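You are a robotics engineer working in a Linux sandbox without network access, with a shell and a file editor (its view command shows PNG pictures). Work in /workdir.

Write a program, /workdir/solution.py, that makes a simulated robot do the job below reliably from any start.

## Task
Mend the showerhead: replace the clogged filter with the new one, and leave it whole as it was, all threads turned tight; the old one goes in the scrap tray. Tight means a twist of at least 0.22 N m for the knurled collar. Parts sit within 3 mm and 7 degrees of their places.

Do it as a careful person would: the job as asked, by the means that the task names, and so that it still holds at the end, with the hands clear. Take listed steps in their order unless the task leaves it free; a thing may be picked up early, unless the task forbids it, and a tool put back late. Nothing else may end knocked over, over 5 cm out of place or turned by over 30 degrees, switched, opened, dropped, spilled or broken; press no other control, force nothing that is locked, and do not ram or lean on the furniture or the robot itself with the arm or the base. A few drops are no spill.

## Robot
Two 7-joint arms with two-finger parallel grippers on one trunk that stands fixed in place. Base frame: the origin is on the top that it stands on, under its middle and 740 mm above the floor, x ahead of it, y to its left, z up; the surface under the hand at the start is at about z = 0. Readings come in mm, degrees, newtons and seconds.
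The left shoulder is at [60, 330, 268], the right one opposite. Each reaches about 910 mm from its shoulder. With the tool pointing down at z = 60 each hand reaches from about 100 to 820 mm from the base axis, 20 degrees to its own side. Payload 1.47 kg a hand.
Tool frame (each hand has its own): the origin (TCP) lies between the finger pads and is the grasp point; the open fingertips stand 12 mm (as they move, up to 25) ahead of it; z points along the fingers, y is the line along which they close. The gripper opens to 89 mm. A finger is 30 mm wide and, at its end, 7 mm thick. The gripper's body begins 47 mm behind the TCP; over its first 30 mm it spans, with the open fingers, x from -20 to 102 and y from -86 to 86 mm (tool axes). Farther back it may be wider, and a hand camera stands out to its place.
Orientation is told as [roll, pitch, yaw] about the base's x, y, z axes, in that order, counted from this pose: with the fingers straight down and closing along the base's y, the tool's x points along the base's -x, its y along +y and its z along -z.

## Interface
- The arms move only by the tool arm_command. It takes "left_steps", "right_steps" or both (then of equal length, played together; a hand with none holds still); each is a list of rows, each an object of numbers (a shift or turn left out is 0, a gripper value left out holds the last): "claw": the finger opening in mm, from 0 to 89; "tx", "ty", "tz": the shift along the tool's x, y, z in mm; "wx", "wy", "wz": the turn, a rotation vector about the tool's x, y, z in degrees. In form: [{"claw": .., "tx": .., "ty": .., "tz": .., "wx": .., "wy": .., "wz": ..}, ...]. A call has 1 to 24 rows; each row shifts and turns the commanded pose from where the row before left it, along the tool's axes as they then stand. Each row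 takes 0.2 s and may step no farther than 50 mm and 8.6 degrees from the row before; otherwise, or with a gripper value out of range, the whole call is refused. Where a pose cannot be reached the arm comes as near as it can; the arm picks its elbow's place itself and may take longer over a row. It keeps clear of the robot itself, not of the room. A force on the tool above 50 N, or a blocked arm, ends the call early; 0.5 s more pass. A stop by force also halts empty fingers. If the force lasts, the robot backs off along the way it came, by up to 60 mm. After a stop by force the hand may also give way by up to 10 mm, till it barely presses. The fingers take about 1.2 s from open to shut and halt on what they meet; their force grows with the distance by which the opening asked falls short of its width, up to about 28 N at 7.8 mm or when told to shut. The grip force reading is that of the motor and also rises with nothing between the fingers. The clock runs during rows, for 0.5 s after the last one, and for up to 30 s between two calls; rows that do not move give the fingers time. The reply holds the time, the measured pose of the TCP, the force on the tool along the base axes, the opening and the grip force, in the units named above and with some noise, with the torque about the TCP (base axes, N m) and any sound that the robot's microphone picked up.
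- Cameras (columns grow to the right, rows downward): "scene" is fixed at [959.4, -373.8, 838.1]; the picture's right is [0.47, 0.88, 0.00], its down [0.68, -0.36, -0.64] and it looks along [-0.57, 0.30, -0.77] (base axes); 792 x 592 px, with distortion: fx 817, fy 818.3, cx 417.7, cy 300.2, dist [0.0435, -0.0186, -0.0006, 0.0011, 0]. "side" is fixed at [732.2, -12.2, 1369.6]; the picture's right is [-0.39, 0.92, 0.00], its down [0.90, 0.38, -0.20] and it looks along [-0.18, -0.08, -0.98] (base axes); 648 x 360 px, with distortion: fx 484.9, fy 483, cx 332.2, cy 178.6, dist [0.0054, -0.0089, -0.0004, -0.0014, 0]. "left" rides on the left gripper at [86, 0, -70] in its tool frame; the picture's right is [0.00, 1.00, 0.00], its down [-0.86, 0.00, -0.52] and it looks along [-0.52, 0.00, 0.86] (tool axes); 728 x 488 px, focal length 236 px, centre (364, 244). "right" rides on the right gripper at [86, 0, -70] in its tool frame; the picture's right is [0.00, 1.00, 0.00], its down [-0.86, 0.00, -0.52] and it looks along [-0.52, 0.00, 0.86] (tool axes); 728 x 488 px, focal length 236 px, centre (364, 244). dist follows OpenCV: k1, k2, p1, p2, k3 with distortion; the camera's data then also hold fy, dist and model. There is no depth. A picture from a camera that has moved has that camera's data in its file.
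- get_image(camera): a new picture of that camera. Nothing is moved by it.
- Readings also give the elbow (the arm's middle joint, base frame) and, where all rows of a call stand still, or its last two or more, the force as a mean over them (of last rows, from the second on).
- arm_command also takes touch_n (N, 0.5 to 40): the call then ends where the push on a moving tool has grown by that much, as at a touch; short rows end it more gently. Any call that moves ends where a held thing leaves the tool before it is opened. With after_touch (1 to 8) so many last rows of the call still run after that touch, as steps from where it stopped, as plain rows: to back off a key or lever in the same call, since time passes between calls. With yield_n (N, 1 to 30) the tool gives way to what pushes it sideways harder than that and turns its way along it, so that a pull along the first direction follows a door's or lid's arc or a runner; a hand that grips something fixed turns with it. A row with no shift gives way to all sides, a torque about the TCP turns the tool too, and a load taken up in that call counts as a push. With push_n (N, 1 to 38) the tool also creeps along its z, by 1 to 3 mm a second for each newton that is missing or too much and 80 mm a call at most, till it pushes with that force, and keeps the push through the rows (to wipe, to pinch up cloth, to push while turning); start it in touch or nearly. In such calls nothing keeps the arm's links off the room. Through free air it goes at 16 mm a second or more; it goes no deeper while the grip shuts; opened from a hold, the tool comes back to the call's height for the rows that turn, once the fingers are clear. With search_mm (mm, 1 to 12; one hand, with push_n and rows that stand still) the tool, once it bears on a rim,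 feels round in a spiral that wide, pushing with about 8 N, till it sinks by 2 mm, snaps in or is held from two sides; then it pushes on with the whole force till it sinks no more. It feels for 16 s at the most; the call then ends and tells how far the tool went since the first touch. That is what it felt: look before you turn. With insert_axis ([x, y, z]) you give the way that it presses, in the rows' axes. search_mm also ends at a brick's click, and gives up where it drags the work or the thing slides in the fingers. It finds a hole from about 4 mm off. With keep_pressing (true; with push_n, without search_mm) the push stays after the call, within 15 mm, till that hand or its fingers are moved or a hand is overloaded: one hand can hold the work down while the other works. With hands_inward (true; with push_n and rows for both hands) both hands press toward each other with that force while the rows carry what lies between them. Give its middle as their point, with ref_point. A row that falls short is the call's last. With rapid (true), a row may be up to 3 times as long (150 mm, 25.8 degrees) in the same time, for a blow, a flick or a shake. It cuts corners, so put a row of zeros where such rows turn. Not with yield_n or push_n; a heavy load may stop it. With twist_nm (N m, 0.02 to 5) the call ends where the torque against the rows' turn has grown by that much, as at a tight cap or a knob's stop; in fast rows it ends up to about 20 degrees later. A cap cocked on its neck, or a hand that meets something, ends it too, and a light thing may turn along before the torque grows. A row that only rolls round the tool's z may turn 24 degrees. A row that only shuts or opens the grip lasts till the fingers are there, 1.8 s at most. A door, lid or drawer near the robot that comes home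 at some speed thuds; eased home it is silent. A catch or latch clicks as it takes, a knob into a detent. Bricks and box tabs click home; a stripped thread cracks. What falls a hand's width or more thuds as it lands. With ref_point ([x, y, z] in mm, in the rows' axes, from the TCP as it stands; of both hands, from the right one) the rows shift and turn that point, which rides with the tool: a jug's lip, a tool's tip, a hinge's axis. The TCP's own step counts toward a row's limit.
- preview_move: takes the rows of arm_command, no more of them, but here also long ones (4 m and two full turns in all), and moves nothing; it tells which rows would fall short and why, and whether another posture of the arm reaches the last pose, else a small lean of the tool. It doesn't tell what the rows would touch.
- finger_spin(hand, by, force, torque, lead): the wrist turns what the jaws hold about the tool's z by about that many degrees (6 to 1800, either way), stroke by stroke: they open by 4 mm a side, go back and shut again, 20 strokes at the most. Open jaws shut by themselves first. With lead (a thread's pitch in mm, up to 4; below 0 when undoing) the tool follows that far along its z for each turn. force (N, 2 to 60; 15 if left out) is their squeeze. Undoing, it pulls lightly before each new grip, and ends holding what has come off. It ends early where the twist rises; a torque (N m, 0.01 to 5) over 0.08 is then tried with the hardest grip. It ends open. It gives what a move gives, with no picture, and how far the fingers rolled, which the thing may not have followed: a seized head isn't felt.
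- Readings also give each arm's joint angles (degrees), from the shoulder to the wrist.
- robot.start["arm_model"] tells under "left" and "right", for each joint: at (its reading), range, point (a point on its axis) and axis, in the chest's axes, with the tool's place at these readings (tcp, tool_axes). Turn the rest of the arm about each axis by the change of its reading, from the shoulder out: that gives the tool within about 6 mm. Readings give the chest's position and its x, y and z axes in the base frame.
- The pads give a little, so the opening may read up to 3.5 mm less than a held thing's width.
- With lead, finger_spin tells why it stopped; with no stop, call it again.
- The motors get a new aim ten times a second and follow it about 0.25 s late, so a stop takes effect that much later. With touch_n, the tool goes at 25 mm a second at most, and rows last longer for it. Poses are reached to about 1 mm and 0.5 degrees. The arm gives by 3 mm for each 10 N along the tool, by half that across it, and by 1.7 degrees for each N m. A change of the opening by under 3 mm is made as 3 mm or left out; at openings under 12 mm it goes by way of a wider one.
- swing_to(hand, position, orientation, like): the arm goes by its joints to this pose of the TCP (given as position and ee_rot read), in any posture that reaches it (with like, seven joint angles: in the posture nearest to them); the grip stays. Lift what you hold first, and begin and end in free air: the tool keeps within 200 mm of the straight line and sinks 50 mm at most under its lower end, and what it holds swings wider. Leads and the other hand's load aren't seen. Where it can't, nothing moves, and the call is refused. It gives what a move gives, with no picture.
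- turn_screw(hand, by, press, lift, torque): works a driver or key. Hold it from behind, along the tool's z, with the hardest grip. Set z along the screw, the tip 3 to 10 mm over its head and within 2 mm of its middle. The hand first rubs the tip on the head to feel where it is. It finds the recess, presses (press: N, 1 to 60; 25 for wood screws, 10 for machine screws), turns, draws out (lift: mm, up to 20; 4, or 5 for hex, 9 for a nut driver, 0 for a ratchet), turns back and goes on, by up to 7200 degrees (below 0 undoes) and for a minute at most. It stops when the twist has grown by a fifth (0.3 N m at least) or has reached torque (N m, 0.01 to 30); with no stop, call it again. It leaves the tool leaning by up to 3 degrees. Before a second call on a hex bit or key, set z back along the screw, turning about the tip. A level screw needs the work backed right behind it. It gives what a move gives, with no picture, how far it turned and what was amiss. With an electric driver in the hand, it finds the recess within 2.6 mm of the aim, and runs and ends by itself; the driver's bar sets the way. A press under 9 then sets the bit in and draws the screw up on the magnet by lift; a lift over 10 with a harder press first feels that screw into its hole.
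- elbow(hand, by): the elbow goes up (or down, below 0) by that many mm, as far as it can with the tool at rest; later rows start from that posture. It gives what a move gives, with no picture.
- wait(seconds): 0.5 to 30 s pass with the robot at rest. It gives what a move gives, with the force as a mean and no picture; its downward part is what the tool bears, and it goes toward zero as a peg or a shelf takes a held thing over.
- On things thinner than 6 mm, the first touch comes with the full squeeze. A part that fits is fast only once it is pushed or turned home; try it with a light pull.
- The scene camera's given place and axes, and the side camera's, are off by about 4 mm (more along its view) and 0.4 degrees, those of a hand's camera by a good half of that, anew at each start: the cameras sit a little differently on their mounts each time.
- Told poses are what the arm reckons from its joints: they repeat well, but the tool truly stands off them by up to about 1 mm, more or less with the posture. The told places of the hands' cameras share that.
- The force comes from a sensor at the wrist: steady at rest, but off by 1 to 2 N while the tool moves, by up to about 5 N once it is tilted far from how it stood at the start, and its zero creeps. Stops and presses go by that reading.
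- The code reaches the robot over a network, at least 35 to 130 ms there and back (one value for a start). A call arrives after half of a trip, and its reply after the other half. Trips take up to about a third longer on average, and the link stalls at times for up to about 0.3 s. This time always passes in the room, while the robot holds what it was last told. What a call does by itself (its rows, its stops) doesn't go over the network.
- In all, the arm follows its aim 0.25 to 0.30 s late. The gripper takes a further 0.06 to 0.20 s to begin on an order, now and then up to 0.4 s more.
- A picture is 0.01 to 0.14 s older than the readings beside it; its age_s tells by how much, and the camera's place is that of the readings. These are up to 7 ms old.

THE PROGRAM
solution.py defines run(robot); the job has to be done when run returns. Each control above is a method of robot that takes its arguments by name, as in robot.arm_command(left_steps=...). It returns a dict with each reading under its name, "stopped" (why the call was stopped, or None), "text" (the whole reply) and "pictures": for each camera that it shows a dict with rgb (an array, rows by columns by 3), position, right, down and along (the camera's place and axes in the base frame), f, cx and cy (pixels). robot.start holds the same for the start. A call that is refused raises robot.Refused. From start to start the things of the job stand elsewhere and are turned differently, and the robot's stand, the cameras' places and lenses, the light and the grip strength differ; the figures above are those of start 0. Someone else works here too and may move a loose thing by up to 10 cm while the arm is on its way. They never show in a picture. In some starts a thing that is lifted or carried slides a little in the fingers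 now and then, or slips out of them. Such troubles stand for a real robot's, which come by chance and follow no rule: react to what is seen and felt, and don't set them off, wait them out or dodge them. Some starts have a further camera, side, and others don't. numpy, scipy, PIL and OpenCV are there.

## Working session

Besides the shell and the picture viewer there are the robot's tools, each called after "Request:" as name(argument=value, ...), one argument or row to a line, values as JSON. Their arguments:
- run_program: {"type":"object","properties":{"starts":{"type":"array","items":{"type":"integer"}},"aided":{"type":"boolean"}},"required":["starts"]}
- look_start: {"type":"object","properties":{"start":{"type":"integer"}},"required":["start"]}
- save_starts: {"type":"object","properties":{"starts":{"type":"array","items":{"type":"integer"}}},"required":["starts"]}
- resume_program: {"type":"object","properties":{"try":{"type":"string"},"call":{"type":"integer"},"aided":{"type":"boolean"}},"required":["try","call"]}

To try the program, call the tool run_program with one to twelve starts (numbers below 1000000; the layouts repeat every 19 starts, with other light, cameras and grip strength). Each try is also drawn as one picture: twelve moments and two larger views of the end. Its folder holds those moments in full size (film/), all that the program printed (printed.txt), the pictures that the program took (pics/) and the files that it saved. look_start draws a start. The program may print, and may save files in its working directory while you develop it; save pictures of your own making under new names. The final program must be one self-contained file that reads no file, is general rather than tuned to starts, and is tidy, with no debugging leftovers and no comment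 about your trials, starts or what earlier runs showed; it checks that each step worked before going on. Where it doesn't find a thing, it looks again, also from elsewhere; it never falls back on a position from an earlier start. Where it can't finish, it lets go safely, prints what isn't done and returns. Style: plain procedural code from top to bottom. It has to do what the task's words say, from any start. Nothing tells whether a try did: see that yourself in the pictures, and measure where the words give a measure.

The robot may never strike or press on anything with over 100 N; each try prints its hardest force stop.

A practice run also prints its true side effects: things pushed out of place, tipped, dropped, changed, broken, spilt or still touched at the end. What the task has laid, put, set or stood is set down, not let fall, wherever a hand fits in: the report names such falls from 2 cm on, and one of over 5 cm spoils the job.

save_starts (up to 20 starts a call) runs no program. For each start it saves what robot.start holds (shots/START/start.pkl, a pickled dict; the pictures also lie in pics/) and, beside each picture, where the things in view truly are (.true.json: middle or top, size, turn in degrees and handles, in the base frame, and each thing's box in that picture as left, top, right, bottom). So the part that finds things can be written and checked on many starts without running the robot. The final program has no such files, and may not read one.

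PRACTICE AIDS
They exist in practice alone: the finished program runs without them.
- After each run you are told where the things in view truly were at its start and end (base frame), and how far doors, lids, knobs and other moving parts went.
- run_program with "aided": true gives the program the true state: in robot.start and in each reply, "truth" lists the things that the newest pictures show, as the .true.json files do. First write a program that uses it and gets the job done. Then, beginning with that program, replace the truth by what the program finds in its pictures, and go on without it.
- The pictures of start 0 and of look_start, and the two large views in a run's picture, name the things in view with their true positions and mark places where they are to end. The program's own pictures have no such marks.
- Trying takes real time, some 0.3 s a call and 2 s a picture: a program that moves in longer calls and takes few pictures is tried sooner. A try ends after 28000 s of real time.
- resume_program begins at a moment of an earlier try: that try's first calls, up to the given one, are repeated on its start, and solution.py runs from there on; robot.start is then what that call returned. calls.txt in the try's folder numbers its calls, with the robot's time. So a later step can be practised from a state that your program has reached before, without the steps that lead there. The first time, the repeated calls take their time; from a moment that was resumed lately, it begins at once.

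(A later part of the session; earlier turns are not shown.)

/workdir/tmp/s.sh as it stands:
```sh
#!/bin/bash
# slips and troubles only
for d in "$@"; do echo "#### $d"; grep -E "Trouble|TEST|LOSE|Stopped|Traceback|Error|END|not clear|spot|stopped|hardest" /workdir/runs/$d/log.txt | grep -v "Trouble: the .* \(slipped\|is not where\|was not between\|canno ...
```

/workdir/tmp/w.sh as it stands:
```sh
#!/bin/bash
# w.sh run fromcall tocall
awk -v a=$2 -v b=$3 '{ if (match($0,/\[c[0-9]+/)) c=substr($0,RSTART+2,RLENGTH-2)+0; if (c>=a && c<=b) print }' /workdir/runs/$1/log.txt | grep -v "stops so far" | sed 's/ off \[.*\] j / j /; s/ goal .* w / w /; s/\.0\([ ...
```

Request:
run_program(
  starts=[120,121,122,123,124,125,126,127,128,129,130,131],
  aided=true,
)

```text
start 120: the program ran to its end; ended at 733 s after 388 calls; force stops 0; side effects: none; picture: runs/054_start120/film.png
truly, at the start (base frame, mm): new filter middle [221.0, 326.0, 30.0], turned -173.0 degrees; spray face middle [175.0, 0.0, 96.0], turned -90.0 degrees; knurled collar middle [175.0, 0.0, 79.0], turned -90.0 degrees; scrap tray top [91.0, -195.0, 4.0], turned -107.0 degrees; leaflet middle [463.0, 129.0, 133.0], turned -75.0 degrees; tape measure middle [545.0, -280.0, 33.0], turned -3.0 degrees; scrap tray middle [91.0, -195.0, 14.0], turned -107.0 degrees
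truly, at the end (base frame, mm): new filter middle [86.0, -40.0, 17.0], turned -105.0 degrees; diffuser disc middle [295.0, -47.0, 5.0], turned -90.0 degrees; spray face middle [280.0, 58.0, 15.0], turned -109.0 degrees; knurled collar middle [152.0, 120.0, 10.0], turned 26.0 degrees; clogged filter middle [91.0, -197.0, 34.0], turned -91.0 degrees; scrap tray top [91.0, -195.0, 4.0], turned -107.0 degrees; leaflet middle [463.0, 129.0, 133.0], turned -75.0 degrees; tape measure middle [545.0, -280.0, 33.0], turned -3.0 degrees; scrap tray middle [91.0, -195.0, 14.0], turned -107.0 degrees
truly, parts that move: small spray bottle trigger turns from 0 (shut) to 20 (open) degrees: -0 at the start, -0 to -0 on the way, -0 at the end
Stopped: the new filter was not found. Not done: putting the showerhead together with the new filter; getting the clogged filter into the scrap tray.
END [c388 p105 t733] cpu 255

start 121: the program ran to its end; ended at 935 s after 526 calls; force stops 0; side effects: none; picture: runs/054_start121/film.png
truly, at the start (base frame, mm): new filter middle [227.0, -132.0, 30.0], turned -139.0 degrees; spray face middle [500.0, -75.0, 96.0], turned 0.0 degrees; knurled collar middle [500.0, -75.0, 79.0], turned 0.0 degrees; scrap tray top [696.0, -61.0, 4.0], turned 12.0 degrees; leaflet middle [394.0, 130.0, 133.0], turned -1.0 degrees
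truly, at the end (base frame, mm): spray face middle [500.0, -75.0, 96.0], turned -64.0 degrees; knurled collar middle [500.0, -75.0, 79.0], turned 111.0 degrees; clogged filter middle [699.0, -56.0, 34.0], turned 0.0 degrees; scrap tray top [696.0, -61.0, 4.0], turned 12.0 degrees; leaflet middle [394.0, 130.0, 133.0], turned -1.0 degrees; tape measure middle [781.0, 295.0, 33.0], turned 87.0 degrees; scrap tray middle [696.0, -61.0, 14.0], turned 12.0 degrees
The collar is tightened with 0.55 N m.
The new filter is in, the showerhead is whole and tight, and the clogged filter is in the scrap tray.
END [c526 p111 t935] cpu 227

start 122: the program ran to its end; ended at 1002 s after 503 calls; force stops 0; side effects: none; picture: runs/054_start122/film.png
truly, at the start (base frame, mm): new filter middle [216.0, -322.0, 30.0], turned 167.0 degrees; spray face middle [75.0, -100.0, 96.0], turned 90.0 degrees; knurled collar middle [75.0, -100.0, 79.0], turned 90.0 degrees; scrap tray top [196.0, 97.0, 4.0], turned 86.0 degrees; scrap tray middle [196.0, 97.0, 14.0], turned 86.0 degrees
truly, at the end (base frame, mm): spray face middle [75.0, -101.0, 96.0], turned 71.0 degrees; knurled collar middle [75.0, -100.0, 79.0], turned -159.0 degrees; clogged filter middle [196.0, 95.0, 21.0], turned 118.0 degrees; scrap tray top [197.0, 97.0, 4.0], turned 85.0 degrees; scrap tray middle [197.0, 97.0, 14.0], turned 85.0 degrees
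The collar is tightened with 0.42 N m.
The new filter is in, the showerhead is whole and tight, and the clogged filter is in the scrap tray.
END [c503 p98 t1002] cpu 246

start 123: the program ran to its end; ended at 1418 s after 818 calls; force stops 0; side effects: none; picture: runs/054_start123/film.png
truly, at the start (base frame, mm): new filter middle [458.0, 262.0, 30.0], turned 102.0 degrees; spray face middle [301.0, 194.0, 96.0], turned -135.0 degrees; knurled collar middle [301.0, 194.0, 79.0], turned -135.0 degrees; scrap tray top [153.0, 94.0, 4.0], turned -165.0 degrees; leaflet middle [468.0, 9.0, 133.0], turned -145.0 degrees; scrap tray middle [153.0, 94.0, 14.0], turned -165.0 degrees
truly, at the end (base frame, mm): new filter middle [302.0, 71.0, 30.0], turned 34.0 degrees; diffuser disc middle [156.0, -44.0, 5.0], turned 165.0 degrees; spray face middle [422.0, 196.0, 15.0], turned 146.0 degrees; knurled collar middle [232.0, 286.0, 10.0], turned -11.0 degrees; clogged filter middle [155.0, 88.0, 34.0], turned -114.0 degrees; scrap tray top [153.0, 94.0, 4.0], turned -165.0 degrees; leaflet middle [468.0, 9.0, 133.0], turned -145.0 degrees; tape measure middle [364.0, -265.0, 33.0], turned -48.0 degrees; scrap tray middle [153.0, 94.0, 14.0], turned -165.0 degrees; small spray bottle trigger middle [236.0, -464.0, 180.0], turned to -0.0 degrees (shut 0.0, open 20.0)
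truly, parts that move: small spray bottle trigger turns from 0 (shut) to 20 (open) degrees: -0 at the start, -0 to -0 on the way, -0 at the end
Stopped: too many calls. Not done: putting the showerhead together with the new filter; getting the clogged filter into the scrap tray.
END [c818 p143 t1418] cpu 317

start 124: the program ran to its end; ended at 545 s after 291 calls; force stops 0; side effects: none; picture: runs/054_start124/film.png
truly, at the start (base frame, mm): new filter middle [194.0, -194.0, 30.0], turned -49.0 degrees; spray face middle [400.0, -75.0, 96.0], turned 0.0 degrees; knurled collar middle [400.0, -75.0, 79.0], turned 0.0 degrees; scrap tray top [649.0, -135.0, 4.0], turned -5.0 degrees; leaflet middle [347.0, 99.0, 133.0], turned -2.0 degrees; scrap tray middle [649.0, -135.0, 14.0], turned -5.0 degrees
truly, at the end (base frame, mm): spray face middle [400.0, -75.0, 96.0], turned 0.0 degrees; knurled collar middle [400.0, -75.0, 79.0], turned 104.0 degrees; clogged filter middle [646.0, -137.0, 34.0], turned 2.0 degrees; scrap tray top [649.0, -135.0, 4.0], turned -5.0 degrees; tape measure middle [681.0, 295.0, 33.0], turned 87.0 degrees; scrap tray middle [649.0, -135.0, 14.0], turned -5.0 degrees; leaflet middle [347.0, 99.0, 133.0], turned -2.0 degrees
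The collar is tightened with 0.55 N m.
The new filter is in, the showerhead is whole and tight, and the clogged filter is in the scrap tray.
END [c291 p50 t545] cpu 92

start 125: the program ran to its end; ended at 606 s after 326 calls; force stops 0; side effects: none; picture: runs/054_start125/film.png
truly, at the start (base frame, mm): new filter middle [319.0, 69.0, 30.0], turned -45.0 degrees; spray face middle [225.0, 0.0, 96.0], turned -90.0 degrees; knurled collar middle [225.0, 0.0, 79.0], turned -90.0 degrees; scrap tray top [88.0, -162.0, 4.0], turned -123.0 degrees; leaflet middle [532.0, 22.0, 133.0], turned -84.0 degrees; tape measure middle [595.0, -280.0, 33.0], turned -3.0 degrees; scrap tray middle [88.0, -162.0, 14.0], turned -123.0 degrees
truly, at the end (base frame, mm): spray face middle [226.0, 0.0, 96.0], turned -90.0 degrees; knurled collar middle [225.0, 0.0, 79.0], turned 18.0 degrees; clogged filter middle [85.0, -159.0, 34.0], turned -108.0 degrees; scrap tray top [88.0, -162.0, 4.0], turned -123.0 degrees; leaflet middle [532.0, 22.0, 133.0], turned -84.0 degrees
The collar is tightened with 0.66 N m.
The new filter is in, the showerhead is whole and tight, and the clogged filter is in the scrap tray.
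END [c326 p54 t606] cpu 107

start 126: the program ran to its end; ended at 845 s after 463 calls; force stops 0; side effects: none; picture: runs/054_start126/film.png
truly, at the start (base frame, mm): new filter middle [367.0, 342.0, 30.0], turned -140.0 degrees; spray face middle [301.0, 194.0, 96.0], turned -135.0 degrees; knurled collar middle [301.0, 194.0, 79.0], turned -135.0 degrees; scrap tray top [132.0, 78.0, 4.0], turned -137.0 degrees; leaflet middle [485.0, 61.0, 133.0], turned -140.0 degrees; tape measure middle [364.0, -265.0, 33.0], turned -48.0 degrees
truly, at the end (base frame, mm): spray face middle [300.0, 194.0, 96.0], turned 176.0 degrees; knurled collar middle [301.0, 194.0, 79.0], turned -24.0 degrees; clogged filter middle [131.0, 80.0, 34.0], turned -135.0 degrees; scrap tray top [132.0, 78.0, 4.0], turned -137.0 degrees; leaflet middle [485.0, 61.0, 133.0], turned -140.0 degrees; tape measure middle [364.0, -265.0, 33.0], turned -48.0 degrees; scrap tray middle [132.0, 78.0, 14.0], turned -137.0 degrees
truly, parts that move: small spray bottle trigger turns from 0 (shut) to 20 (open) degrees: -0 at the start, -0 to -0 on the way, -0 at the end
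The collar is tightened with 0.47 N m.
The new filter is in, the showerhead is whole and tight, and the clogged filter is in the scrap tray.
END [c463 p83 t845] cpu 171

start 127: the program ran to its end; ended at 567 s after 287 calls; force stops 0; side effects: none; picture: runs/054_start127/film.png
truly, at the start (base frame, mm): new filter middle [167.0, -162.0, 30.0], turned -67.0 degrees; spray face middle [500.0, -75.0, 96.0], turned 0.0 degrees; knurled collar middle [500.0, -75.0, 79.0], turned 0.0 degrees; scrap tray top [751.0, -78.0, 4.0], turned 20.0 degrees; leaflet middle [457.0, 165.0, 133.0], turned 13.0 degrees
truly, at the end (base frame, mm): spray face middle [500.0, -75.0, 96.0], turned 0.0 degrees; knurled collar middle [500.0, -75.0, 79.0], turned 112.0 degrees; clogged filter middle [751.0, -79.0, 34.0], turned 0.0 degrees; scrap tray top [751.0, -78.0, 4.0], turned 20.0 degrees; leaflet middle [457.0, 165.0, 133.0], turned 13.0 degrees; tape measure middle [781.0, 295.0, 33.0], turned 87.0 degrees; scrap tray middle [751.0, -78.0, 14.0], turned 20.0 degrees
The collar is tightened with 0.41 N m.
The new filter is in, the showerhead is whole and tight, and the clogged filter is in the scrap tray.
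END [c287 p50 t566] cpu 82

start 128: the program ran to its end; ended at 1112 s after 562 calls; force stops 1, the hardest at 50 N; side effects: shower filter old was dropped, not set down; picture: runs/054_start128/film.png
truly, at the start (base frame, mm): new filter middle [272.0, 133.0, 30.0], turned -155.0 degrees; spray face middle [175.0, 50.0, 96.0], turned -90.0 degrees; knurled collar middle [175.0, 50.0, 79.0], turned -90.0 degrees; scrap tray top [172.0, -130.0, 4.0], turned -58.0 degrees; leaflet middle [492.0, 64.0, 133.0], turned -89.0 degrees; tape measure middle [545.0, -230.0, 33.0], turned -3.0 degrees; scrap tray middle [172.0, -130.0, 14.0], turned -58.0 degrees; small spray bottle trigger middle [596.0, -461.0, 180.0], turned to -0.0 degrees (shut 0.0, open 20.0)
truly, at the end (base frame, mm): spray face middle [175.0, 50.0, 96.0], turned -114.0 degrees; knurled collar middle [175.0, 50.0, 79.0], turned 110.0 degrees; clogged filter middle [169.0, -88.0, 21.0], turned -174.0 degrees; scrap tray top [172.0, -126.0, 4.0], turned -58.0 degrees; leaflet middle [492.0, 64.0, 133.0], turned -89.0 degrees; scrap tray middle [172.0, -126.0, 14.0], turned -58.0 degrees; tape measure middle [545.0, -230.0, 33.0], turned -3.0 degrees
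truly, parts that move: small spray bottle trigger turns from 0 (shut) to 20 (open) degrees: -0 at the start, -0 to -0 on the way, -0 at the end
The collar is tightened with 0.63 N m.
The new filter is in, the showerhead is whole and tight, and the clogged filter is in the scrap tray.
END [c562 p116 t1112] cpu 301

start 129: the program ran to its end; ended at 603 s after 324 calls; force stops 2, the hardest at 50 N; side effects: none; picture: runs/054_start129/film.png
truly, at the start (base frame, mm): new filter middle [94.0, -16.0, 30.0], turned 52.0 degrees; spray face middle [275.0, -250.0, 96.0], turned -90.0 degrees; knurled collar middle [275.0, -250.0, 79.0], turned -90.0 degrees; scrap tray top [237.0, -547.0, 4.0], turned -103.0 degrees; scrap tray middle [237.0, -547.0, 14.0], turned -103.0 degrees; leaflet middle [573.0, -241.0, 133.0], turned -91.0 degrees
truly, at the end (base frame, mm): spray face middle [276.0, -250.0, 96.0], turned -90.0 degrees; knurled collar middle [275.0, -250.0, 79.0], turned 25.0 degrees; clogged filter middle [238.0, -547.0, 34.0], turned -108.0 degrees; scrap tray top [237.0, -547.0, 4.0], turned -103.0 degrees; leaflet middle [573.0, -241.0, 133.0], turned -91.0 degrees
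The collar is tightened with 0.43 N m.
The new filter is in, the showerhead is whole and tight, and the clogged filter is in the scrap tray.
END [c324 p57 t603] cpu 101

start 130: the program ran to its end; ended at 598 s after 322 calls; force stops 0; side effects: none; picture: runs/054_start130/film.png
truly, at the start (base frame, mm): new filter middle [355.0, -132.0, 30.0], turned -26.0 degrees; spray face middle [550.0, -25.0, 96.0], turned 0.0 degrees; knurled collar middle [550.0, -25.0, 79.0], turned 0.0 degrees; scrap tray top [820.0, 82.0, 4.0], turned 8.0 degrees; leaflet middle [475.0, 190.0, 133.0], turned 17.0 degrees
truly, at the end (base frame, mm): spray face middle [550.0, -25.0, 96.0], turned -22.0 degrees; knurled collar middle [550.0, -25.0, 79.0], turned 106.0 degrees; clogged filter middle [840.0, 96.0, 34.0], turned -7.0 degrees; scrap tray top [820.0, 82.0, 4.0], turned 8.0 degrees; leaflet middle [475.0, 190.0, 133.0], turned 17.0 degrees
truly, parts that move: small spray bottle trigger turns from 0 (shut) to 20 (open) degrees: -0 at the start, -0 to -0 on the way, -0 at the end
The collar is tightened with 0.62 N m.
The new filter is in, the showerhead is whole and tight, and the clogged filter is in the scrap tray.
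END [c322 p64 t598] cpu 112

start 131: the program ran to its end; ended at 700 s after 373 calls; force stops 0; side effects: none; picture: runs/054_start131/film.png
truly, at the start (base frame, mm): new filter middle [26.0, 92.0, 30.0], turned 103.0 degrees; spray face middle [175.0, 150.0, 96.0], turned -90.0 degrees; knurled collar middle [175.0, 150.0, 79.0], turned -90.0 degrees; scrap tray top [143.0, -60.0, 4.0], turned -72.0 degrees; leaflet middle [495.0, 202.0, 133.0], turned -83.0 degrees; tape measure middle [545.0, -130.0, 33.0], turned -3.0 degrees; scrap tray middle [143.0, -60.0, 14.0], turned -72.0 degrees
truly, at the end (base frame, mm): spray face middle [175.0, 151.0, 96.0], turned -87.0 degrees; knurled collar middle [175.0, 150.0, 79.0], turned 25.0 degrees; clogged filter middle [149.0, -58.0, 34.0], turned -86.0 degrees; scrap tray top [143.0, -60.0, 4.0], turned -72.0 degrees; scrap tray middle [143.0, -60.0, 14.0], turned -72.0 degrees; leaflet middle [495.0, 202.0, 133.0], turned -83.0 degrees; tape measure middle [545.0, -130.0, 33.0], turned -3.0 degrees
truly, parts that move: small spray bottle trigger turns from 0 (shut) to 20 (open) degrees: -0 at the start, -0 to -0 on the way, -0 at the end
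The collar is tightened with 0.46 N m.
The new filter is in, the showerhead is whole and tight, and the clogged filter is in the scrap tray.
END [c373 p73 t700] cpu 134
```

```bash
cd /workdir; tmp/s.sh 054_start120 054_start123 054_start128 054_start129 | cut -c1-200
```

```text
#### 054_start120
spot [c18] new filter 0.57 ([221,325,30],[0,0,1])
TEST SLIP [c101] face [271,72,40] pitch 0
LOSE [c109] face absent [0.19,0.17] [174.9,0.3,96.2] TRUE [280,58,15] tilt 0
spot [c113] face 0.55 ([280,56,15.2],[0,0,1])
TEST SLIP [c176] new filter [175,-0,150] pitch -14
LOSE [c183] new filter absent [0.16,0.48] [174.9,0.3,74] TRUE [89,-27,17] tilt 91
spot [c187] new filter 0.34 ([129,-41,17.5],[-0.92,0.38,0])
spot PULL [c197] new filter [138.3,-20,25.6] [-0.95,-0,-0.3]
spot PULLED [c209] False [138.3,-20,25.6] [-0.95,-0,-0.3] TRUE [89,-27,17] tilt 91
LOSE [c209] new filter cannot be taken where it seems to be [] [138.3,-20,25.6] TRUE [89,-27,17] tilt 91
LOSE [c218] new filter absent [0.12,0.37] [174.9,0.3,74] TRUE [86,-40,17] tilt 91
spot [c229] new filter 0.37 ([81,-37,17.5],[-0.92,0.38,0])
spot PULL [c239] new filter [86.1,-40.2,17.5] [0.96,-0.27,-0]
spot PULLED [c239] False [86.1,-40.2,17.5] [0.96,-0.27,-0] TRUE [86,-40,17] tilt 91
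LOSE [c239] new filter cannot be taken where it seems to be [] [86.1,-40.2,17.5] TRUE [86,-40,17] tilt 91
spot [c252] new filter 0.27 ([86,-33,17.5],[-0.92,0.38,0])
spot [c260] new filter 0.32 ([87,-35,17.5],[-0.92,0.38,0])
spot PULL [c273] new filter [86,-42.4,17.5] [0.94,-0.35,-0]
spot PULLED [c273] False [86,-42.4,17.5] [0.94,-0.35,-0] TRUE [86,-40,17] tilt 91
LOSE [c273] new filter cannot be taken where it seems to be [] [86,-42.4,17.5] TRUE [86,-40,17] tilt 91
LOSE [c279] new filter absent [0.14,0.29] [174.9,0.3,74] TRUE [86,-40,17] tilt 91
spot [c287] new filter 0.17 ([91,-39,17.5],[0.92,-0.38,0])
LOSE [c292] new filter absent [0.11,0.29] [174.9,0.3,74] TRUE [86,-40,17] tilt 91
spot [c303] new filter 0.14 ([81,-37,17.5],[-0.92,0.38,0])
spot [c311] new filter 0.17 ([549,-279,17.5],[1,0,0])
spot [c320] new filter 0.19 ([547,-281,17.5],[0.92,-0.38,0])
LOSE [c325] new filter absent [0.17,0.43] [174.9,0.3,74] TRUE [86,-40,17] tilt 91
spot [c333] new filter 0.2 ([547,-285,17.5],[-0.92,-0.38,0])
LOSE [c342] new filter absent [0.11,0.22] [174.9,0.3,74] TRUE [86,-40,17] tilt 91
spot [c354] new filter 0.19 ([79,-34,17.5],[-0.92,0.38,0])
spot [c363] new filter 0.21 ([135,-38,17.5],[0.92,0.38,0])
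spot [c372] new filter 0.25 ([559,-285,17.5],[0.92,-0.38,0])
LOSE [c384] new filter absent [0.28,0.41] [545.3,-270.7,17.5] TRUE [86,-40,17] tilt 91
Stopped: the new filter was not found. Not done: putting the showerhead together with the new filter; getting the clogged filter i
END [c388] cpu 255
#### 054_start123
spot [c14] new filter 0.65 ([458,261,30],[0,0,1])
Trouble: the collar has slid in the fingers.
TEST SLIP [c99] face [304,198,143] pitch 0
Trouble: the face has slid in the fingers.
TEST SLIP [c188] new filter [301,194,144] pitch 15
TEST SLIP [c266] new filter [40,123,146] pitch 15
spot [c272] new filter 0.71 ([23,128,30],[0,0,1])
TEST SLIP [c303] new filter [301,194,144] pitch 15
LOSE [c310] new filter absent [0.14,0.23] [300.5,194.3,74] TRUE [120,201,17] tilt 91
spot [c314] new filter 0.51 ([115,191,17.5],[-1,0,0])
Trouble: the new filter has slid in the fingers.
Trouble: the new filter did not go in.
Trouble: the new filter did not go in.
Trouble: the new filter did not go in.
Trouble: the new filter did not go in.
Trouble: the disc does not sit in its place.
Trouble: the new filter does not sit in its place.
Trouble: the new filter did not go in.
Trouble: the new filter did not go in.
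Trouble: the new filter did not go in.
Stopped: too many calls. Not done: putting the showerhead together with the new filter; getting the clogged filter into the scrap 
Trouble: the new filter has slid in the fingers.
END [c818] cpu 317
#### 054_start128
spot [c18] new filter 0.57 ([271,123,30],[0,0,1])
TEST SLIP [c79] collar [174,49,169] pitch 0
TEST SLIP [c145] disc [174,170,17] pitch 0
LOSE [c153] disc absent [0.13,0.26] [174.6,49.5,101.5] TRUE [174,170,5] tilt 0
spot [c157] disc 0.39 ([173,172,4.5],[0,0,1])
TEST SLIP [c180] old filter [172,-133,89] pitch 0
spot [c186] old filter 0.29 ([174,-93,21.5],[0.38,-0.92,0])
spot [c196] old filter 0.26 ([205,21,17.5],[-0,-1,0])
spot [c204] old filter 0.22 ([188,159,30],[0,0,1])
spot [c212] old filter 0.25 ([188,159,30],[0,0,1])
Trouble: the old filter lies otherwise than was thought.
Trouble: the old filter lies otherwise than was thought.
Trouble: the old filter lies otherwise than was thought.
Trouble: the old filter lies otherwise than was thought.
Trouble: the old filter lies otherwise than was thought.
Trouble: the right hand finds no way to [ 162.  174.  103.    0.    0. -186.].
LOSE [c283] old filter was not between the jaws [] [159.5,172,29.3] TRUE [169,-88,21] tilt 91
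spot [c298] old filter 0.21 ([167,-93,21.5],[0,1,0])
TEST SLIP [c314] disc [173,170,42] pitch 15
spot [c326] old filter 0.25 ([158,14,27.5],[-1,0,0])
spot PULL [c338] old filter [154.4,26.8,27.5] [1,0.01,0.02]
Trouble: the left arm was held up: stopped in row 22 (left hand): the force on the tool passed its limit at 50 N (the readings are
spot PULL [c349] old filter [154.4,26.8,27.5] [1,0.01,0.02]
spot PULLED [c357] False [154.4,26.8,27.5] [1,0.01,0.02] TRUE [169,-88,21] tilt 91
LOSE [c357] old filter cannot be taken where it seems to be [] [154.4,26.8,27.5] TRUE [169,-88,21] tilt 91
spot [c366] old filter 0.26 ([199,83,27.5],[-0.92,0.38,0])
LOSE [c374] old filter absent [0.26,0.39] [199,83,27.5] TRUE [169,-88,21] tilt 91
spot [c382] old filter 0.33 ([174,-93,21.5],[0.38,-0.92,0])
LOSE [c427] disc absent [0.1,0.15] [174.6,49.5,101.5] TRUE [175,173,5] tilt 0
spot [c431] disc 0.62 ([175,172,4.5],[0,0,1])
END [c562] cpu 301
#### 054_start129
spot [c15] new filter 0.52 ([90,-15,30],[0,0,1])
TEST SLIP [c133] old filter [275,-250,130] pitch 0
Trouble: the scrap tray has been moved.
ROUTE not clear? [c171] right None low 75 blocked 0 max 5.0 [[239,-548,97,0,-0,180],[239,-548,236,0,-0,180],[276,-209,236,0,-0,183
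ROUTE not clear? [c183] right new filter low 75 blocked 0 max 5.1 [[95,-15,141,0,-15,170],[164,-129,194,0,-15,170],[233,-242,194,0
Trouble: the right arm was held up: stopped in row 3 (right hand): the force on the tool passed its limit at 50 N (the readings ar
Trouble: the right arm was held up: stopped in row 3 (right hand): the force on the tool passed its limit at 50 N (the readings ar
END [c324] cpu 101
```

```bash
cd /workdir && tmp/w.sh 054_start123 300 470 210 | head -90
```

```text
grip  [c301 p51 t572] new filter [0.69,0.69] in hand [-6.2,0.6,32.1] 14.6 change [2.5,0.6,-3.8] -> [341.9,180.3,162.9] TRUE [345,178,158] tilt 1 yaw -162.0
extra: arm_command {'heard': 'thud'}
TEST SLIP [c303 p51 t578] new filter [301,194,144] pitch 15 w 0.0
LOSE [c305 p51 t582] new filter slipped out of the fingers [] [300.6,194.2,144.1] TRUE [345,178,158] tilt 1 yaw -162.0
Trouble: the new filter slipped out of the fingers.
travel [c308 p51 t586] right [300,194,153,0,0,340] j [56,25,11,97,-6,58,-91] elb 18
LOSE [c310 p52 t587] new filter is not where it was expected [0.14,0.23] [300.5,194.3,74] TRUE [120,201,17] tilt 91 yaw 76.0
spot [c314 p56 t587] new filter 0.51 ([115,191,17.5],[-1,0,0])
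travel [c317 p56 t600] right [171,170,125,0,0,340] j [62,16,16,116,-6,49,-78] elb 20
sight [c319 p57 t601] new filter right [0.65] table [115.5,203.3,17.5] [1,0.01,-0.02] TRUE [120,201,17] tilt 91 yaw 76.0
travel [c322 p57 t608] right [126,203,101,0,45,1] j [45,38,27,97,27,68,-126] elb 59
sight [c324 p58 t610] new filter right [0.59,0.73] table [121.2,201.1,17.5] [1,0.04,-0] TRUE [120,201,17] tilt 91 yaw 76.0
move [c326 p58 t617] False [132.3,201.6,28.6,0.1,45.1,2] w 53.6 
sight [c328 p59 t618] new filter right [0.43] table [121.3,201,17.5] [1,0.03,0] TRUE [120,201,17] tilt 91 yaw 76.0
travel [c333 p59 t630] right [-48,147,116,0,-45,-178] j [57,20,31,122,44,55,54] elb 45
grip  [c335 p60 t631] new filter [0.22,0.54] in hand [5.5,0.5,11.8] -43.9 change [5.8,0.5,-4.1] -> [-52.7,145.9,104.1] TRUE [-59,146,104] tilt 2 yaw -4.0
Trouble: the new filter has slid in the fingers.
travel [c338 p60 t636] right [16,124,117,0,-44,-158] j [54,26,27,111,27,72,46] elb 48
grip  [c340 p61 t638] new filter [0.59,0.59] in hand [5.6,1,11.7] -43.9 change [0.1,0.5,-0.1] -> [13.5,121.8,105.2] TRUE [7,120,104] tilt 3 yaw 16.0
move [c342 p61 t644] True [15.5,124.7,43.1,-0.1,-43.8,-158.2] w 34.7 [12.1,122.3,30.8]
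sight [c345 p62 t646] new filter right [0.72] table [12.6,122,30.1] [-0,0,1] TRUE [7,120,30] tilt 0 yaw 15.0
travel [c349 p62 t654] right [14,122,106,0,-15,-173] j [63,10,28,129,15,46,72] elb 21
sight [c351 p63 t655] new filter right [0.8] table [9.4,120.1,30.1] [-0.01,-0,1] TRUE [7,120,30] tilt 0 yaw 15.0
move [c353 p63 t660] False [10.9,120.3,66.9,0.1,-15,-173] w 53.6 
sight [c355 p64 t661] new filter right [0.66] table [7.5,120,30.2] [-0.02,-0,1] TRUE [7,120,30] tilt 0 yaw 15.0
travel [c360 p64 t672] right [266,217,195,0,-16,-213] j [50,22,16,96,11,61,93] elb 24
grip  [c362 p65 t673] new filter [0.62,0.59] in hand [8,0.7,34.4] -16.0 change [1.7,0.7,-2.2] -> [264.6,216.8,160.1] TRUE [263,219,158] tilt 1 yaw -25.0
move [c364 p65 t680] True [303.4,193.4,146,0,-15.7,-212.9] w 33.7 [301.7,193.7,110.7]
travel [c367 p65 t683] right [266,217,193,0,-16,-213] j [52,22,14,96,12,61,92] elb 20
grip  [c369 p66 t684] new filter [0.64,0.61] in hand [8.2,0.6,34.2] -16.0 change [0.2,-0,-0.3] -> [264.5,216.7,158.2] TRUE [262,219,156] tilt 1 yaw -24.0
move [c371 p66 t691] True [302.5,194,147.3,0,-15.8,-212.8] w 33.7 [301,194.2,112.2]
travel [c374 p66 t694] right [266,217,193,0,-16,-213] j [52,22,14,96,12,61,92] elb 20
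grip  [c376 p67 t695] new filter [0.64,0.6] in hand [8.3,0.6,34.1] -16.0 change [0.1,-0,-0.1] -> [265.1,216.9,158.1] TRUE [263,219,156] tilt 1 yaw -24.0
move [c378 p67 t702] True [300,195.6,147.8,-0.1,-15.9,-213] w 33.7 [298.6,195.8,112.8]
travel [c381 p67 t705] right [266,217,193,0,-16,-213] j [52,22,14,96,12,61,92] elb 20
grip  [c383 p68 t706] new filter [0.64,0.61] in hand [8.3,0.6,34.1] -16.0 change [-0,-0,0] -> [263.9,217,157.5] TRUE [262,220,156] tilt 1 yaw -24.0
move [c385 p68 t713] True [304.1,191.9,144.3,0,-15.9,-213] w 33.7 [302.6,192.1,109.2]
travel [c388 p68 t718] right [302,75,140,0,-16,-173] j [40,14,16,114,9,63,43] elb 17
grip  [c390 p69 t719] new filter [0.61,0.59] in hand [8.7,0.5,33.9] -16.0 change [0.3,-0.1,-0.2] -> [300.8,74.5,105.4] TRUE [297,74,103] tilt 1 yaw 15.0
move [c392 p69 t726] True [301.7,75,67.4,-0.1,-16.2,-173] w 33.7 [300.6,74.4,32.5]
sight [c395 p70 t728] new filter right [0.78] table [297.6,73.7,30.1] [-0.01,0,1] TRUE [297,74,30] tilt 0 yaw 16.0
Trouble: the new filter did not go in.
travel [c399 p70 t736] right [298,74,103,0,0,-98] j [37,11,23,127,-6,44,-18] elb 20
sight [c401 p71 t738] new filter right [0.84] table [297.1,77,30] [-0,-0,1] TRUE [297,74,30] tilt 0 yaw 16.0
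move [c403 p71 t743] False [297.1,77,63.4,-0.3,-0.1,-98.2] w 54.4 
sight [c405 p72 t744] new filter right [0.84] table [296.9,75.5,30] [0.01,-0.01,1] TRUE [297,74,30] tilt 0 yaw 16.0
travel [c409 p72 t751] right [294,152,192,0,-1,-98] j [41,16,25,104,-8,62,-12] elb 28
grip  [c411 p73 t752] new filter [0.72,0.7] in hand [0.5,0.6,31.2] -0.7 change [1.9,0.6,-2.4] -> [295.4,151.1,159.7] TRUE [295,148,157] tilt 0 yaw 15.0
move [c413 p73 t758] True [299.8,194.9,141.8,0,-0.5,-98.2] w 34.0 [300.5,195.1,110.6]
travel [c416 p73 t762] right [294,152,189,0,-1,-98] j [41,16,26,104,-8,62,-12] elb 29
grip  [c418 p74 t763] new filter [0.72,0.72] in hand [0.6,0.8,30.3] -0.8 change [0.1,0.2,-0.9] -> [294.7,151.3,158.6] TRUE [294,149,155] tilt 2 yaw 15.0
move [c420 p74 t773] True [299.9,195.4,108.1,0,-0.7,-98.3] w 34.0 [300.7,195.5,77.8]
travel [c423 p74 t777] right [294,152,188,0,-1,-98] j [41,16,26,105,-8,61,-12] elb 30
grip  [c425 p75 t778] new filter [0.7,0.72] in hand [0.2,0.7,30.5] -0.8 change [-0.4,-0.1,0.2] -> [294.7,150.9,157.5] TRUE [295,149,154] tilt 3 yaw 15.0
move [c427 p75 t787] True [299.7,194.5,117.2,0.1,-0.3,-98.3] w 34.0 [300.4,194.4,86.7]
travel [c430 p75 t791] right [294,152,188,0,-1,-98] j [40,16,26,104,-8,62,-12] elb 30
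grip  [c432 p76 t792] new filter [0.52,0.66] in hand [3.3,0.6,29.1] -6.5 change [3.1,-0.1,-1.4] -> [295.9,154.5,160.3] TRUE [295,150,156] tilt 6 yaw 15.0
move [c434 p76 t802] True [300.1,197.7,107.7,0.2,-6.2,-98.2] w 34.0 [300.8,197.7,78.4]
travel [c437 p76 t807] right [300,74,134,0,-6,-58] j [33,10,30,122,-14,53,-51] elb 24
grip  [c439 p77 t808] new filter [0.59,0.63] in hand [4.1,0.6,28.8] -9.6 change [0.8,-0,-0.4] -> [300,75,104.8] TRUE [303,70,100] tilt 3 yaw 55.0
move [c441 p77 t814] True [300.4,74.2,63.8,0.1,-6.6,-58.2] w 34.0 [300.6,75.2,34.8]
sight [c444 p78 t817] new filter right [0.67] table [303.6,71.6,29.9] [-0.01,-0.01,1] TRUE [304,70,30] tilt 0 yaw 56.0
Trouble: the new filter did not go in.
travel [c448 p78 t824] right [304,72,103,0,0,-73] j [31,12,29,126,-8,44,-43] elb 27
sight [c450 p79 t825] new filter right [0.81] table [302.9,72.9,30.1] [0,-0.01,1] TRUE [304,70,30] tilt 0 yaw 56.0
move [c452 p79 t830] False [303.3,73.2,64.1,0.1,0.1,-73.2] w 53.6 
sight [c454 p80 t831] new filter right [0.69] table [303.2,71.9,30.1] [0.01,-0.02,1] TRUE [304,70,30] tilt 0 yaw 56.0
travel [c458 p80 t838] right [313,153,192,0,-1,-73] j [36,19,30,102,-11,63,-37] elb 39
grip  [c460 p81 t839] new filter [0.68,0.65] in hand [0.2,0.5,31.6] -1.1 change [1.4,0.5,-2.6] -> [313,152.8,160.7] TRUE [314,149,158] tilt 1 yaw 55.0
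move [c462 p81 t846] True [300.1,194.9,144.5,0,-0.9,-73.1] w 34.0 [300.7,194.7,112.9]
travel [c465 p81 t849] right [313,153,190,0,-1,-73] j [36,19,30,102,-12,63,-36] elb 39
grip  [c467 p82 t850] new filter [0.68,0.67] in hand [-0.7,0.2,31.9] -1.1 change [-0.8,-0.3,0.3] -> [313.6,151.4,157.7] TRUE [315,148,155] tilt 4 yaw 55.0
move [c469 p82 t857] True [299.1,196.5,143.6,0.4,-1.1,-73.3] w 34.0 [299.9,195.4,111.7]
```

```bash
cd /workdir && tmp/w.sh 054_start129 160 215 330 | head -60
```

```text
grip  [c161 p28 t304] old filter [0.69,0.7] in hand [-0.4,0,33.8] -0.1 change [0.2,-0.1,-0.2] -> [238.7,-547.7,105.9] TRUE [239,-547,106] tilt 0 yaw -108.0
tray [c163 p30 t304] [240,-550,75] was [238,-548,77.5] [[237,-547,4],None]
move [c165 p30 t311] True [238.2,-547.6,67.7,0,-0.2,180.1] w 33.9 [237.7,-547.6,33.9]
sight [c168 p31 t313] old filter right [0.84] tray [237.7,-547.5,33.9] [-0,-0.01,1] TRUE [238,-547,34] tilt 0 yaw -108.0
== [c169 p31 t316] put_together [] cpu 62
ROUTE not clear? [c171 p31 t318] right None low 75 blocked 0 max 5.0 [[239,-548,97,0,-0,180],[239,-548,236,0,-0,180],[276,-209,236,0,-0,183],[91,-15,106,0,-15,170]]
travel [c174 p31 t327] right [91,-15,106,0,-15,170] j [54,-19,24,156,32,46,63] elb 38
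sight [c176 p32 t328] new filter right [0.99] table [93.2,-15.2,30] [0,-0.01,1] TRUE [94,-16,30] tilt 0 yaw 52.0
move [c178 p32 t333] False [94.8,-15.7,66.2,0.2,-15.3,169.9] w 53.8 
sight [c180 p33 t334] new filter right [0.87] table [93,-15.3,30.1] [0,-0.01,1] TRUE [94,-16,30] tilt 0 yaw 52.0
ROUTE not clear? [c183 p33 t338] right new filter low 75 blocked 0 max 5.1 [[95,-15,141,0,-15,170],[164,-129,194,0,-15,170],[233,-242,194,0,-15,170]]
travel [c184 p33 t342] right [233,-242,194,0,-15,170] j [32,-46,-12,158,0,80,35] elb 52
grip  [c186 p34 t343] new filter [0.64,0.64] in hand [7.9,-0.1,35.3] -15.0 change [0.3,-0.1,-0.3] -> [231.9,-241,158.5] TRUE [232,-241,158] tilt 0 yaw 52.0
move [c188 p34 t353] True [277.4,-249.3,110.2,0.2,-15.3,169.8] w 33.9 [275.8,-249.1,74.1]
sight [c191 p35 t356] new filter right [0.88] head [275.7,-249,74] [0.01,-0,1] TRUE [276,-250,74] tilt 0 yaw 52.0
travel [c195 p35 t362] right [372,-346,97,0,0,200] j [29,-21,-34,158,-18,40,-9] elb 59
sight [c197 p36 t363] disc right [0.96] table [371.5,-345.5,4.5] [-0,-0,1] TRUE [371,-346,5] tilt 0 yaw -90.0
move [c199 p36 t369] False [371.8,-344.8,25.8,0.1,0.1,199.9] w 53.4 
sight [c201 p37 t370] disc right [0.95] table [371.8,-345.2,4.5] [0,-0,1] TRUE [371,-346,5] tilt 0 yaw -90.0
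travel [c205 p37 t379] right [233,-265,154,0,0,200] j [34,-65,-14,174,-13,71,12] elb 69
grip  [c207 p38 t380] disc [0.86,0.86] in hand [-0.1,0.1,21.5] 0.2 change [0,0.1,0.3] -> [233.5,-265,132.2] TRUE [233,-265,132] tilt 0 yaw -89.0
sight [c209 p39 t383] new filter right [0.92] head [276.2,-249.8,73.9] [0,-0,1] TRUE [276,-250,74] tilt 0 yaw 52.0
move [c211 p39 t388] True [276.5,-248.8,122.6,0.1,0.3,199.9] w 35.1 [276.6,-248.9,101.1]
sight [c214 p40 t391] disc right [0.94] head [276.7,-248.8,101.5] [0.01,0,1] TRUE [276,-249,102] tilt 0 yaw -89.0
```

```bash
cd /workdir && tmp/w.sh 054_start129 215 330 400 | head -50; tmp/w.sh 054_start123 0 302 190 | grep -v "travel\|ROUTE\|preview" | head -90
```

```text
travel [c218 p40 t397] right [373,-178,95,0,0,200] j [43,-10,-17,152,-5,38,10] elb 16
sight [c220 p41 t398] face right [0.89] table [372.2,-177.9,15.3] [-0,-0,1] TRUE [372,-178,15] tilt 0 yaw -90.0
move [c222 p41 t404] False [372.4,-177.2,35.5,0.1,0.1,199.9] w 62.4 
sight [c224 p42 t405] face right [0.75] table [372.5,-177.9,15.3] [-0,-0.01,1] TRUE [372,-178,15] tilt 0 yaw -90.0
travel [c229 p42 t415] right [233,-265,164,0,0,200] j [27,-64,-6,172,-6,72,6] elb 32
grip  [c231 p43 t416] face [0.88,0.89] in hand [-0.3,0.2,20.6] 0.0 change [-0.1,0.2,0.2] -> [233.5,-264.7,143.4] TRUE [233,-265,143] tilt 1 yaw -90.0
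sight [c233 p44 t419] disc right [0.91] head [277.2,-248.9,101.5] [-0,-0,1] TRUE [276,-249,102] tilt 0 yaw -89.0
move [c235 p44 t426] True [276.6,-249.5,116.6,0.2,0.2,199.9] w 43.7 [276.5,-249.8,96]
sight [c238 p45 t428] face right [0.88] head [276.4,-249.7,96.2] [0,-0,1] TRUE [276,-250,96] tilt 0 yaw -90.0
travel [c242 p45 t435] right [276,-130,92,0,0,260] j [51,-21,-9,162,-5,38,-33] elb 16
sight [c244 p46 t436] collar right [0.86] table [275.8,-129.7,10.3] [0,0.01,1] TRUE [275,-131,10] tilt 0 yaw 35.0
move [c246 p46 t442] False [276.1,-129.9,24.6,0.1,0,260] w 75.7 
sight [c248 p47 t443] collar right [0.83] table [276,-129.6,10.4] [0,0,1] TRUE [275,-131,10] tilt 0 yaw 35.0
travel [c253 p47 t452] right [268,-294,152,0,0,260] j [17,-55,-7,171,-6,64,-65] elb 31
grip  [c255 p48 t453] collar [0.69,0.68] in hand [-0.1,0.1,13.9] 0.3 change [-0.1,0.1,0] -> [267.5,-293.9,138.3] TRUE [267,-294,138] tilt 0 yaw 35.0
sight [c257 p49 t456] face right [0.87] head [276.3,-249.2,96.2] [0.01,-0,1] TRUE [276,-250,96] tilt 0 yaw -90.0
move [c259 p49 t464] True [275.6,-249.6,101.6,0.1,0.6,260] w 56.2 [275.7,-249.6,87.7]
Trouble: the right arm was held up: stopped in row 3 (right hand): the force on the tool passed its limit at 50 N (the readings are from after the stop); the commanded pose is now the measured one.
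Trouble: the right arm was held up: stopped in row 3 (right hand): the force on the tool passed its limit at 50 N (the readings are from after the stop); the commanded pose is now the measured one.
travel [c264 p49 t470] right [268,-294,152,0,0,260] j [17,-55,-8,171,-7,64,-64] elb 34
grip  [c266 p50 t471] collar [0.7,0.69] in hand [1.7,0.1,23.9] 0.3 change [1.8,0.1,9.9] -> [267.7,-292.5,128.2] TRUE [267,-293,128] tilt 0 yaw 35.0
sight [c268 p51 t474] face right [0.88] head [276.2,-249.4,96.2] [0.01,-0,1] TRUE [276,-250,96] tilt 0 yaw -89.0
move [c270 p51 t481] True [275.4,-251,109.2,-0.1,0.2,260] w 56.2 [275.8,-249.3,85.3]
sight [c273 p52 t484] collar right [0.65,0.65] head [275.8,-249.3,85] [-0,0,1] TRUE [275,-250,85] tilt 0 yaw 35.0
travel [c277 p52 t490] right [275,-250,154,0,0,260] j [23,-48,-3,168,-2,60,-58] elb 10
move [c278 p52 t493] False [275.2,-249.8,99.2,-0.1,0.2,260] w 67.5 
move [c308 p52 t586] True [275.7,-249.7,93.2,-0.1,-0.1,254.9] w 56.2 
down True [0.65] 79 [ 275.6 -249.6   78.4] TRUE [275,-250,79] tilt 0 yaw 25.0 TRUE [276,-250,96] tilt 0 yaw -90.0
The collar is tightened with 0.43 N m.
== [c318 p53 t597] check_tray [] cpu 99
tray [c322 p57 t597] [230,-542,67.5] was [238,-548,77.5] [[237,-547,4],None]
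== [c322 p57 t597] get_clear [] cpu 100
travel [c324 p57 t603] right [410,-130,340,0,0,-138] j [19,-15,9,114,2,81,-14] elb 13
The new filter is in,the showerhead is whole and tight,and the clogged filter is in the scrap tray.
END [c324 p57 t603] cpu 101
== [c0 p0 t0] survey [] cpu 1
tray [c10 p4 t17] [154,90,15] was None [[153,94,4]]
head [302.5,193.8,0] tray [154,90,15] leaflet [466.2,7.5,215] ['scene','right','left','side']
== [c10 p4 t17] search ['new filter'] cpu 11
spot [c14 p8 t17] new filter 0.65 ([458,261,30],[0,0,1])
== [c14 p8 t17] choose_hand [] cpu 15
hand right [190. 310.] [130,370]
== [c14 p8 t17] calibrate [] cpu 17
move [c20 p9 t39] False [300.9,192.2,119.7,0.1,0.1,-230.1] w 76.0 
move [c23 p10 t43] False [297.4,197.5,120.3,0,0.2,-150.1] w 76.0 
move [c26 p11 t48] False [299.4,192,120,0.1,0,-70] w 76.0 
move [c29 p12 t52] False [301.1,190.6,120.4,0.1,-0.1,10.2] w 76.0 
head [300.5,194.3,0] error [88.93,-0.74,-70.37] [0.92,0.62,0.67,0.48,0.54] TRUE [301,194,96] tilt 0 yaw -135.0
== [c32 p13 t55] bring ['collar','table'] cpu 20
make_way left [460,330,420,0,0,-140] j [-8,-13,6,98,1,94,39] elb [48,323.1,565]
move [c41 p13 t71] False [301,194.3,92.9,0,0,-170] w 68.0 
move [c66 p13 t147] True [299.4,195,98.7,-0.2,0.1,-49.7] w 57.2 
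move [c70 p13 t158] True [299.3,195.3,99.5,-0.2,0.2,-49.8] w 57.2 
move [c74 p13 t170] False [300.9,194.2,108.7,0.2,0.2,-49.9] w 57.2 
grip  [c79 p14 t176] collar [0.6,0.73] in hand [4.6,0.5,9.9] 0.7 change [4.6,0.5,-4.1] -> [418.1,174.4,89.4] TRUE [422,169,85] tilt 0 yaw -11.0
Trouble: the collar has slid in the fingers.
grip  [c83 p15 t184] collar [0.72,0.73] in hand [4.5,0.5,9.9] 0.7 change [-0.1,0.1,0.1] -> [228.9,290.3,86.4] TRUE [233,286,82] tilt 1 yaw -11.0
move [c85 p15 t190] True [231.1,286.4,24.7,-0.1,0.7,-49.9] w 57.2 [228.5,290.3,14.8]
sight [c88 p16 t192] collar right [0.64,0.67] table [234.3,284.5,10.3] [0.01,-0.01,-1] TRUE [232,286,10] tilt 0 yaw -11.0
== [c89 p16 t197] bring ['face','table'] cpu 29
sight [c94 p17 t203] face right [0.7,0.85] head [303.8,198.1,100.9] [0,0,1] TRUE [302,193,96] tilt 0 yaw -134.0
move [c96 p17 t208] False [303.8,198.2,121.1,0.1,-0.2,-109.8] w 63.2 
TEST SLIP [c99 p17 t213] face [304,198,143] pitch 0 w 0.0
LOSE [c101 p17 t218] face slipped out of the fingers [] [303.8,197.6,143.2] TRUE [302,193,96] tilt 0 yaw -134.0
Trouble: the face slipped out of the fingers.
sight [c106 p18 t222] face right [0.53,0.76] head [300.8,200.5,101] [-0,0,1] TRUE [300,195,96] tilt 0 yaw -135.0
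sight [c111 p19 t230] face right [0.68,0.76] head [299,196.4,96.2] [-0,0,1] TRUE [300,195,96] tilt 0 yaw -135.0
move [c113 p19 t235] False [298.7,195.7,115.8,-0.1,0.1,-109.8] w 63.2 
grip  [c119 p20 t243] face [0.67,0.76] in hand [4.6,0.7,15.9] 0.0 change [3.9,0.7,-3.8] -> [421.8,173.8,93.9] TRUE [420,169,90] tilt 0 yaw -134.0
Trouble: the face has slid in the fingers.
grip  [c123 p21 t252] face [0.8,0.8] in hand [4.7,0.6,15.5] 0.0 change [0.1,-0,-0.4] -> [156.5,-45.3,90.2] TRUE [154,-50,86] tilt 0 yaw -134.0
move [c125 p21 t258] True [154.5,-49.2,35.4,-0.1,0.2,-109.9] w 43.6 [156.7,-44.9,19.9]
sight [c128 p22 t260] face right [0.57,0.65] table [156.3,-50.6,15.3] [0,0,1] TRUE [155,-50,15] tilt 0 yaw -134.0
== [c129 p22 t265] bring ['disc','table'] cpu 48
sight [c134 p23 t272] disc right [0.94] head [300.2,197.8,101.6] [0,-0,1] TRUE [300,195,102] tilt 0 yaw -134.0
move [c136 p23 t276] False [300.7,197.4,122.7,-0.1,0.1,-109.9] w 54.0 
grip  [c142 p24 t284] disc [0.85,0.85] in hand [1.3,0.6,18.6] 0.0 change [1.1,0.6,-2.5] -> [421.1,171.2,83.3] TRUE [421,166,80] tilt 0 yaw -114.0
move [c144 p24 t290] True [421.4,170.8,26.3,-0.1,0.2,-90] w 35.6 [422,172.1,7.7]
sight [c147 p25 t293] disc right [0.87] table [421.5,169.4,4.5] [-0,-0.01,1] TRUE [422,167,5] tilt 0 yaw -114.0
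== [c148 p25 t296] discard [] cpu 55
sight [c153 p26 t302] old filter right [0.8] head [301.2,196.2,74.1] [-0,0,1] TRUE [300,194,74] tilt 0 yaw -134.0
move [c155 p26 t306] False [301.1,196.5,107.2,0.2,-0.1,-110.1] w 53.6 
grip  [c161 p27 t314] old filter [0.64,0.63] in hand [1.3,0.6,29.7] -0.0 change [1.5,0.6,-3.5] -> [154.8,91.7,108.2] TRUE [155,88,105] tilt 0 yaw -114.0
tray [c163 p29 t314] [162,90,102.5] was [154,90,15] [[153,94,4],None]
move [c165 p29 t321] True [154.8,90.5,67.1,0.1,-0.1,-90.1] w 34.0 [155.4,91.8,37.4]
sight [c168 p30 t324] old filter right [0.74] tray [155.9,89,34] [-0.01,0,1] TRUE [155,88,34] tilt 0 yaw -114.0
== [c169 p30 t327] put_together [] cpu 62
sight [c174 p31 t334] new filter right [0.96] table [458.9,263.8,30] [-0,-0.01,1] TRUE [458,262,30] tilt 0 yaw 102.0
move [c176 p31 t339] False [458,263.5,67.2,0,15.1,-124.9] w 54.0 
sight [c178 p32 t340] new filter right [0.87] table [458,263.2,30] [0,-0.02,1] TRUE [458,262,30] tilt 0 yaw 102.0
grip  [c184 p33 t349] new filter [0.7,0.71] in hand [-8,0.6,33.3] 14.5 change [1.6,0.6,-2.2] -> [276,157.6,160.8] TRUE [275,156,158] tilt 1 yaw 102.0
move [c186 p33 t359] True [300.2,194.9,110.8,-0.3,14.6,-125] w 34.0 [300.9,195.1,76.6]
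TEST SLIP [c188 p33 t363] new filter [301,194,144] pitch 15 w 0.0
LOSE [c190 p33 t367] new filter slipped out of the fingers [] [300.6,194.2,144.2] TRUE [275,156,158] tilt 1 yaw 102.0
Trouble: the new filter slipped out of the fingers.
sight [c195 p34 t372] new filter right [0.13,0.79] head [309,210.4,100.2] [0.45,0.83,0.33] TRUE [307,206,97] tilt 71 yaw 127.0
sight [c200 p35 t385] new filter right [-0.02,0.82] head [309.2,211.2,98.7] [0.46,0.83,0.32] TRUE [307,206,97] tilt 71 yaw 127.0
move [c202 p35 t394] False [311.3,215.1,113.6,-0.1,-15.2,-119.1] w 54.4 
make_way left [-41,131,419,0,0,-349] j [46,-60,27,119,26,116,-98] elb [-119,479.1,453.9]
grip  [c214 p36 t421] new filter [0.66,0.62] in hand [-0.2,0.1,15.3] 55.9 change [0.1,0.1,-0.2] -> [13,195.1,105.6] TRUE [13,195,99] tilt 1 yaw -163.0
move [c216 p36 t426] True [24.2,190.5,45.3,-0.1,56.1,-19.2] w 34.7 [12.3,194.7,36.6]
sight [c219 p37 t429] new filter right [0.8] table [11.2,195.6,30] [0,-0,1] TRUE [13,195,30] tilt 0 yaw -163.0
make_way right [360,-80,340,0,-0,-258] j [-35,-37,54,114,29,90,90] elb [-39,-208,521]
sight [c231 p38 t452] new filter left [0.8] table [12.9,193.3,29.8] [-0.02,-0,1] TRUE [13,195,30] tilt 0 yaw -163.0
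move [c233 p38 t457] False [9.3,193.1,67.5,0.2,-30.3,-349.1] w 54.0 
sight [c235 p39 t458] new filter left [0.72] table [13.2,193.8,29.5] [-0.04,-0,1] TRUE [13,195,30] tilt 0 yaw -163.0
grip  [c241 p40 t467] new filter [0.59,0.59] in hand [14.8,-1.6,36.3] -27.8 change [-0.9,-1.6,1.5] -> [-9.7,145.5,103.9] TRUE [-11,147,105] tilt 2 yaw -163.0
move [c243 p40 t473] True [-14,146.3,68,0.3,-27.8,-349.2] w 33.7 [-9.9,145.6,29]
sight [c246 p41 t476] new filter left [0.78] table [-14.1,145,29.9] [0,0,1] TRUE [-11,147,30] tilt 0 yaw -163.0
make_way left [-240,130,340,0,0,-353] j [132,-23,12,121,5,82,-32] elb [96.9,386.8,558]
sight [c257 p42 t497] new filter right [0.85] table [-13.7,146.7,30.1] [0.01,0,1] TRUE [-11,147,30] tilt 0 yaw -163.0
move [c259 p42 t502] False [-12.2,146.9,66.8,0.1,15.1,10.8] w 53.6 
sight [c261 p43 t503] new filter right [0.81] table [-13.6,146.8,30] [0.01,0.01,1] TRUE [-11,147,30] tilt 0 yaw -163.0
extra: arm_command {'heard': 'thud'}
TEST SLIP [c266 p43 t512] new filter [40,123,146] pitch 15 w 0.0
LOSE [c268 p43 t516] new filter slipped out of the fingers [] [39.8,122.8,145.7] TRUE [-11,147,30] tilt 0 yaw -163.0
Trouble: the new filter slipped out of the fingers.
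spot [c272 p47 t516] new filter 0.71 ([23,128,30],[0,0,1])
make_way right [360,-80,340,-0,-0,-258] j [-11,-24,40,116,16,83,103] elb [-16.1,-280,550.9]
sight [c281 p48 t537] new filter left [0.98] table [31.7,126.7,30] [-0.01,-0,1] TRUE [32,128,30] tilt 0 yaw -162.0
make_way left [-240,130,340,-0,0,-353] j [132,-24,11,121,4,82,-31] elb [99,388.9,557]
sight [c291 p49 t556] new filter right [0.95] table [29.3,129.3,30] [0.01,-0,1] TRUE [32,128,30] tilt 0 yaw -162.0
move [c293 p49 t560] False [31,129.2,66.9,0.1,15.1,-19.2] w 54.0 
sight [c295 p50 t562] new filter right [0.91] table [29.9,128.9,30] [0.01,0,1] TRUE [32,128,30] tilt 0 yaw -162.0
grip  [c301 p51 t572] new filter [0.69,0.69] in hand [-6.2,0.6,32.1] 14.6 change [2.5,0.6,-3.8] -> [341.9,180.3,162.9] TRUE [345,178,158] tilt 1 yaw -162.0
```

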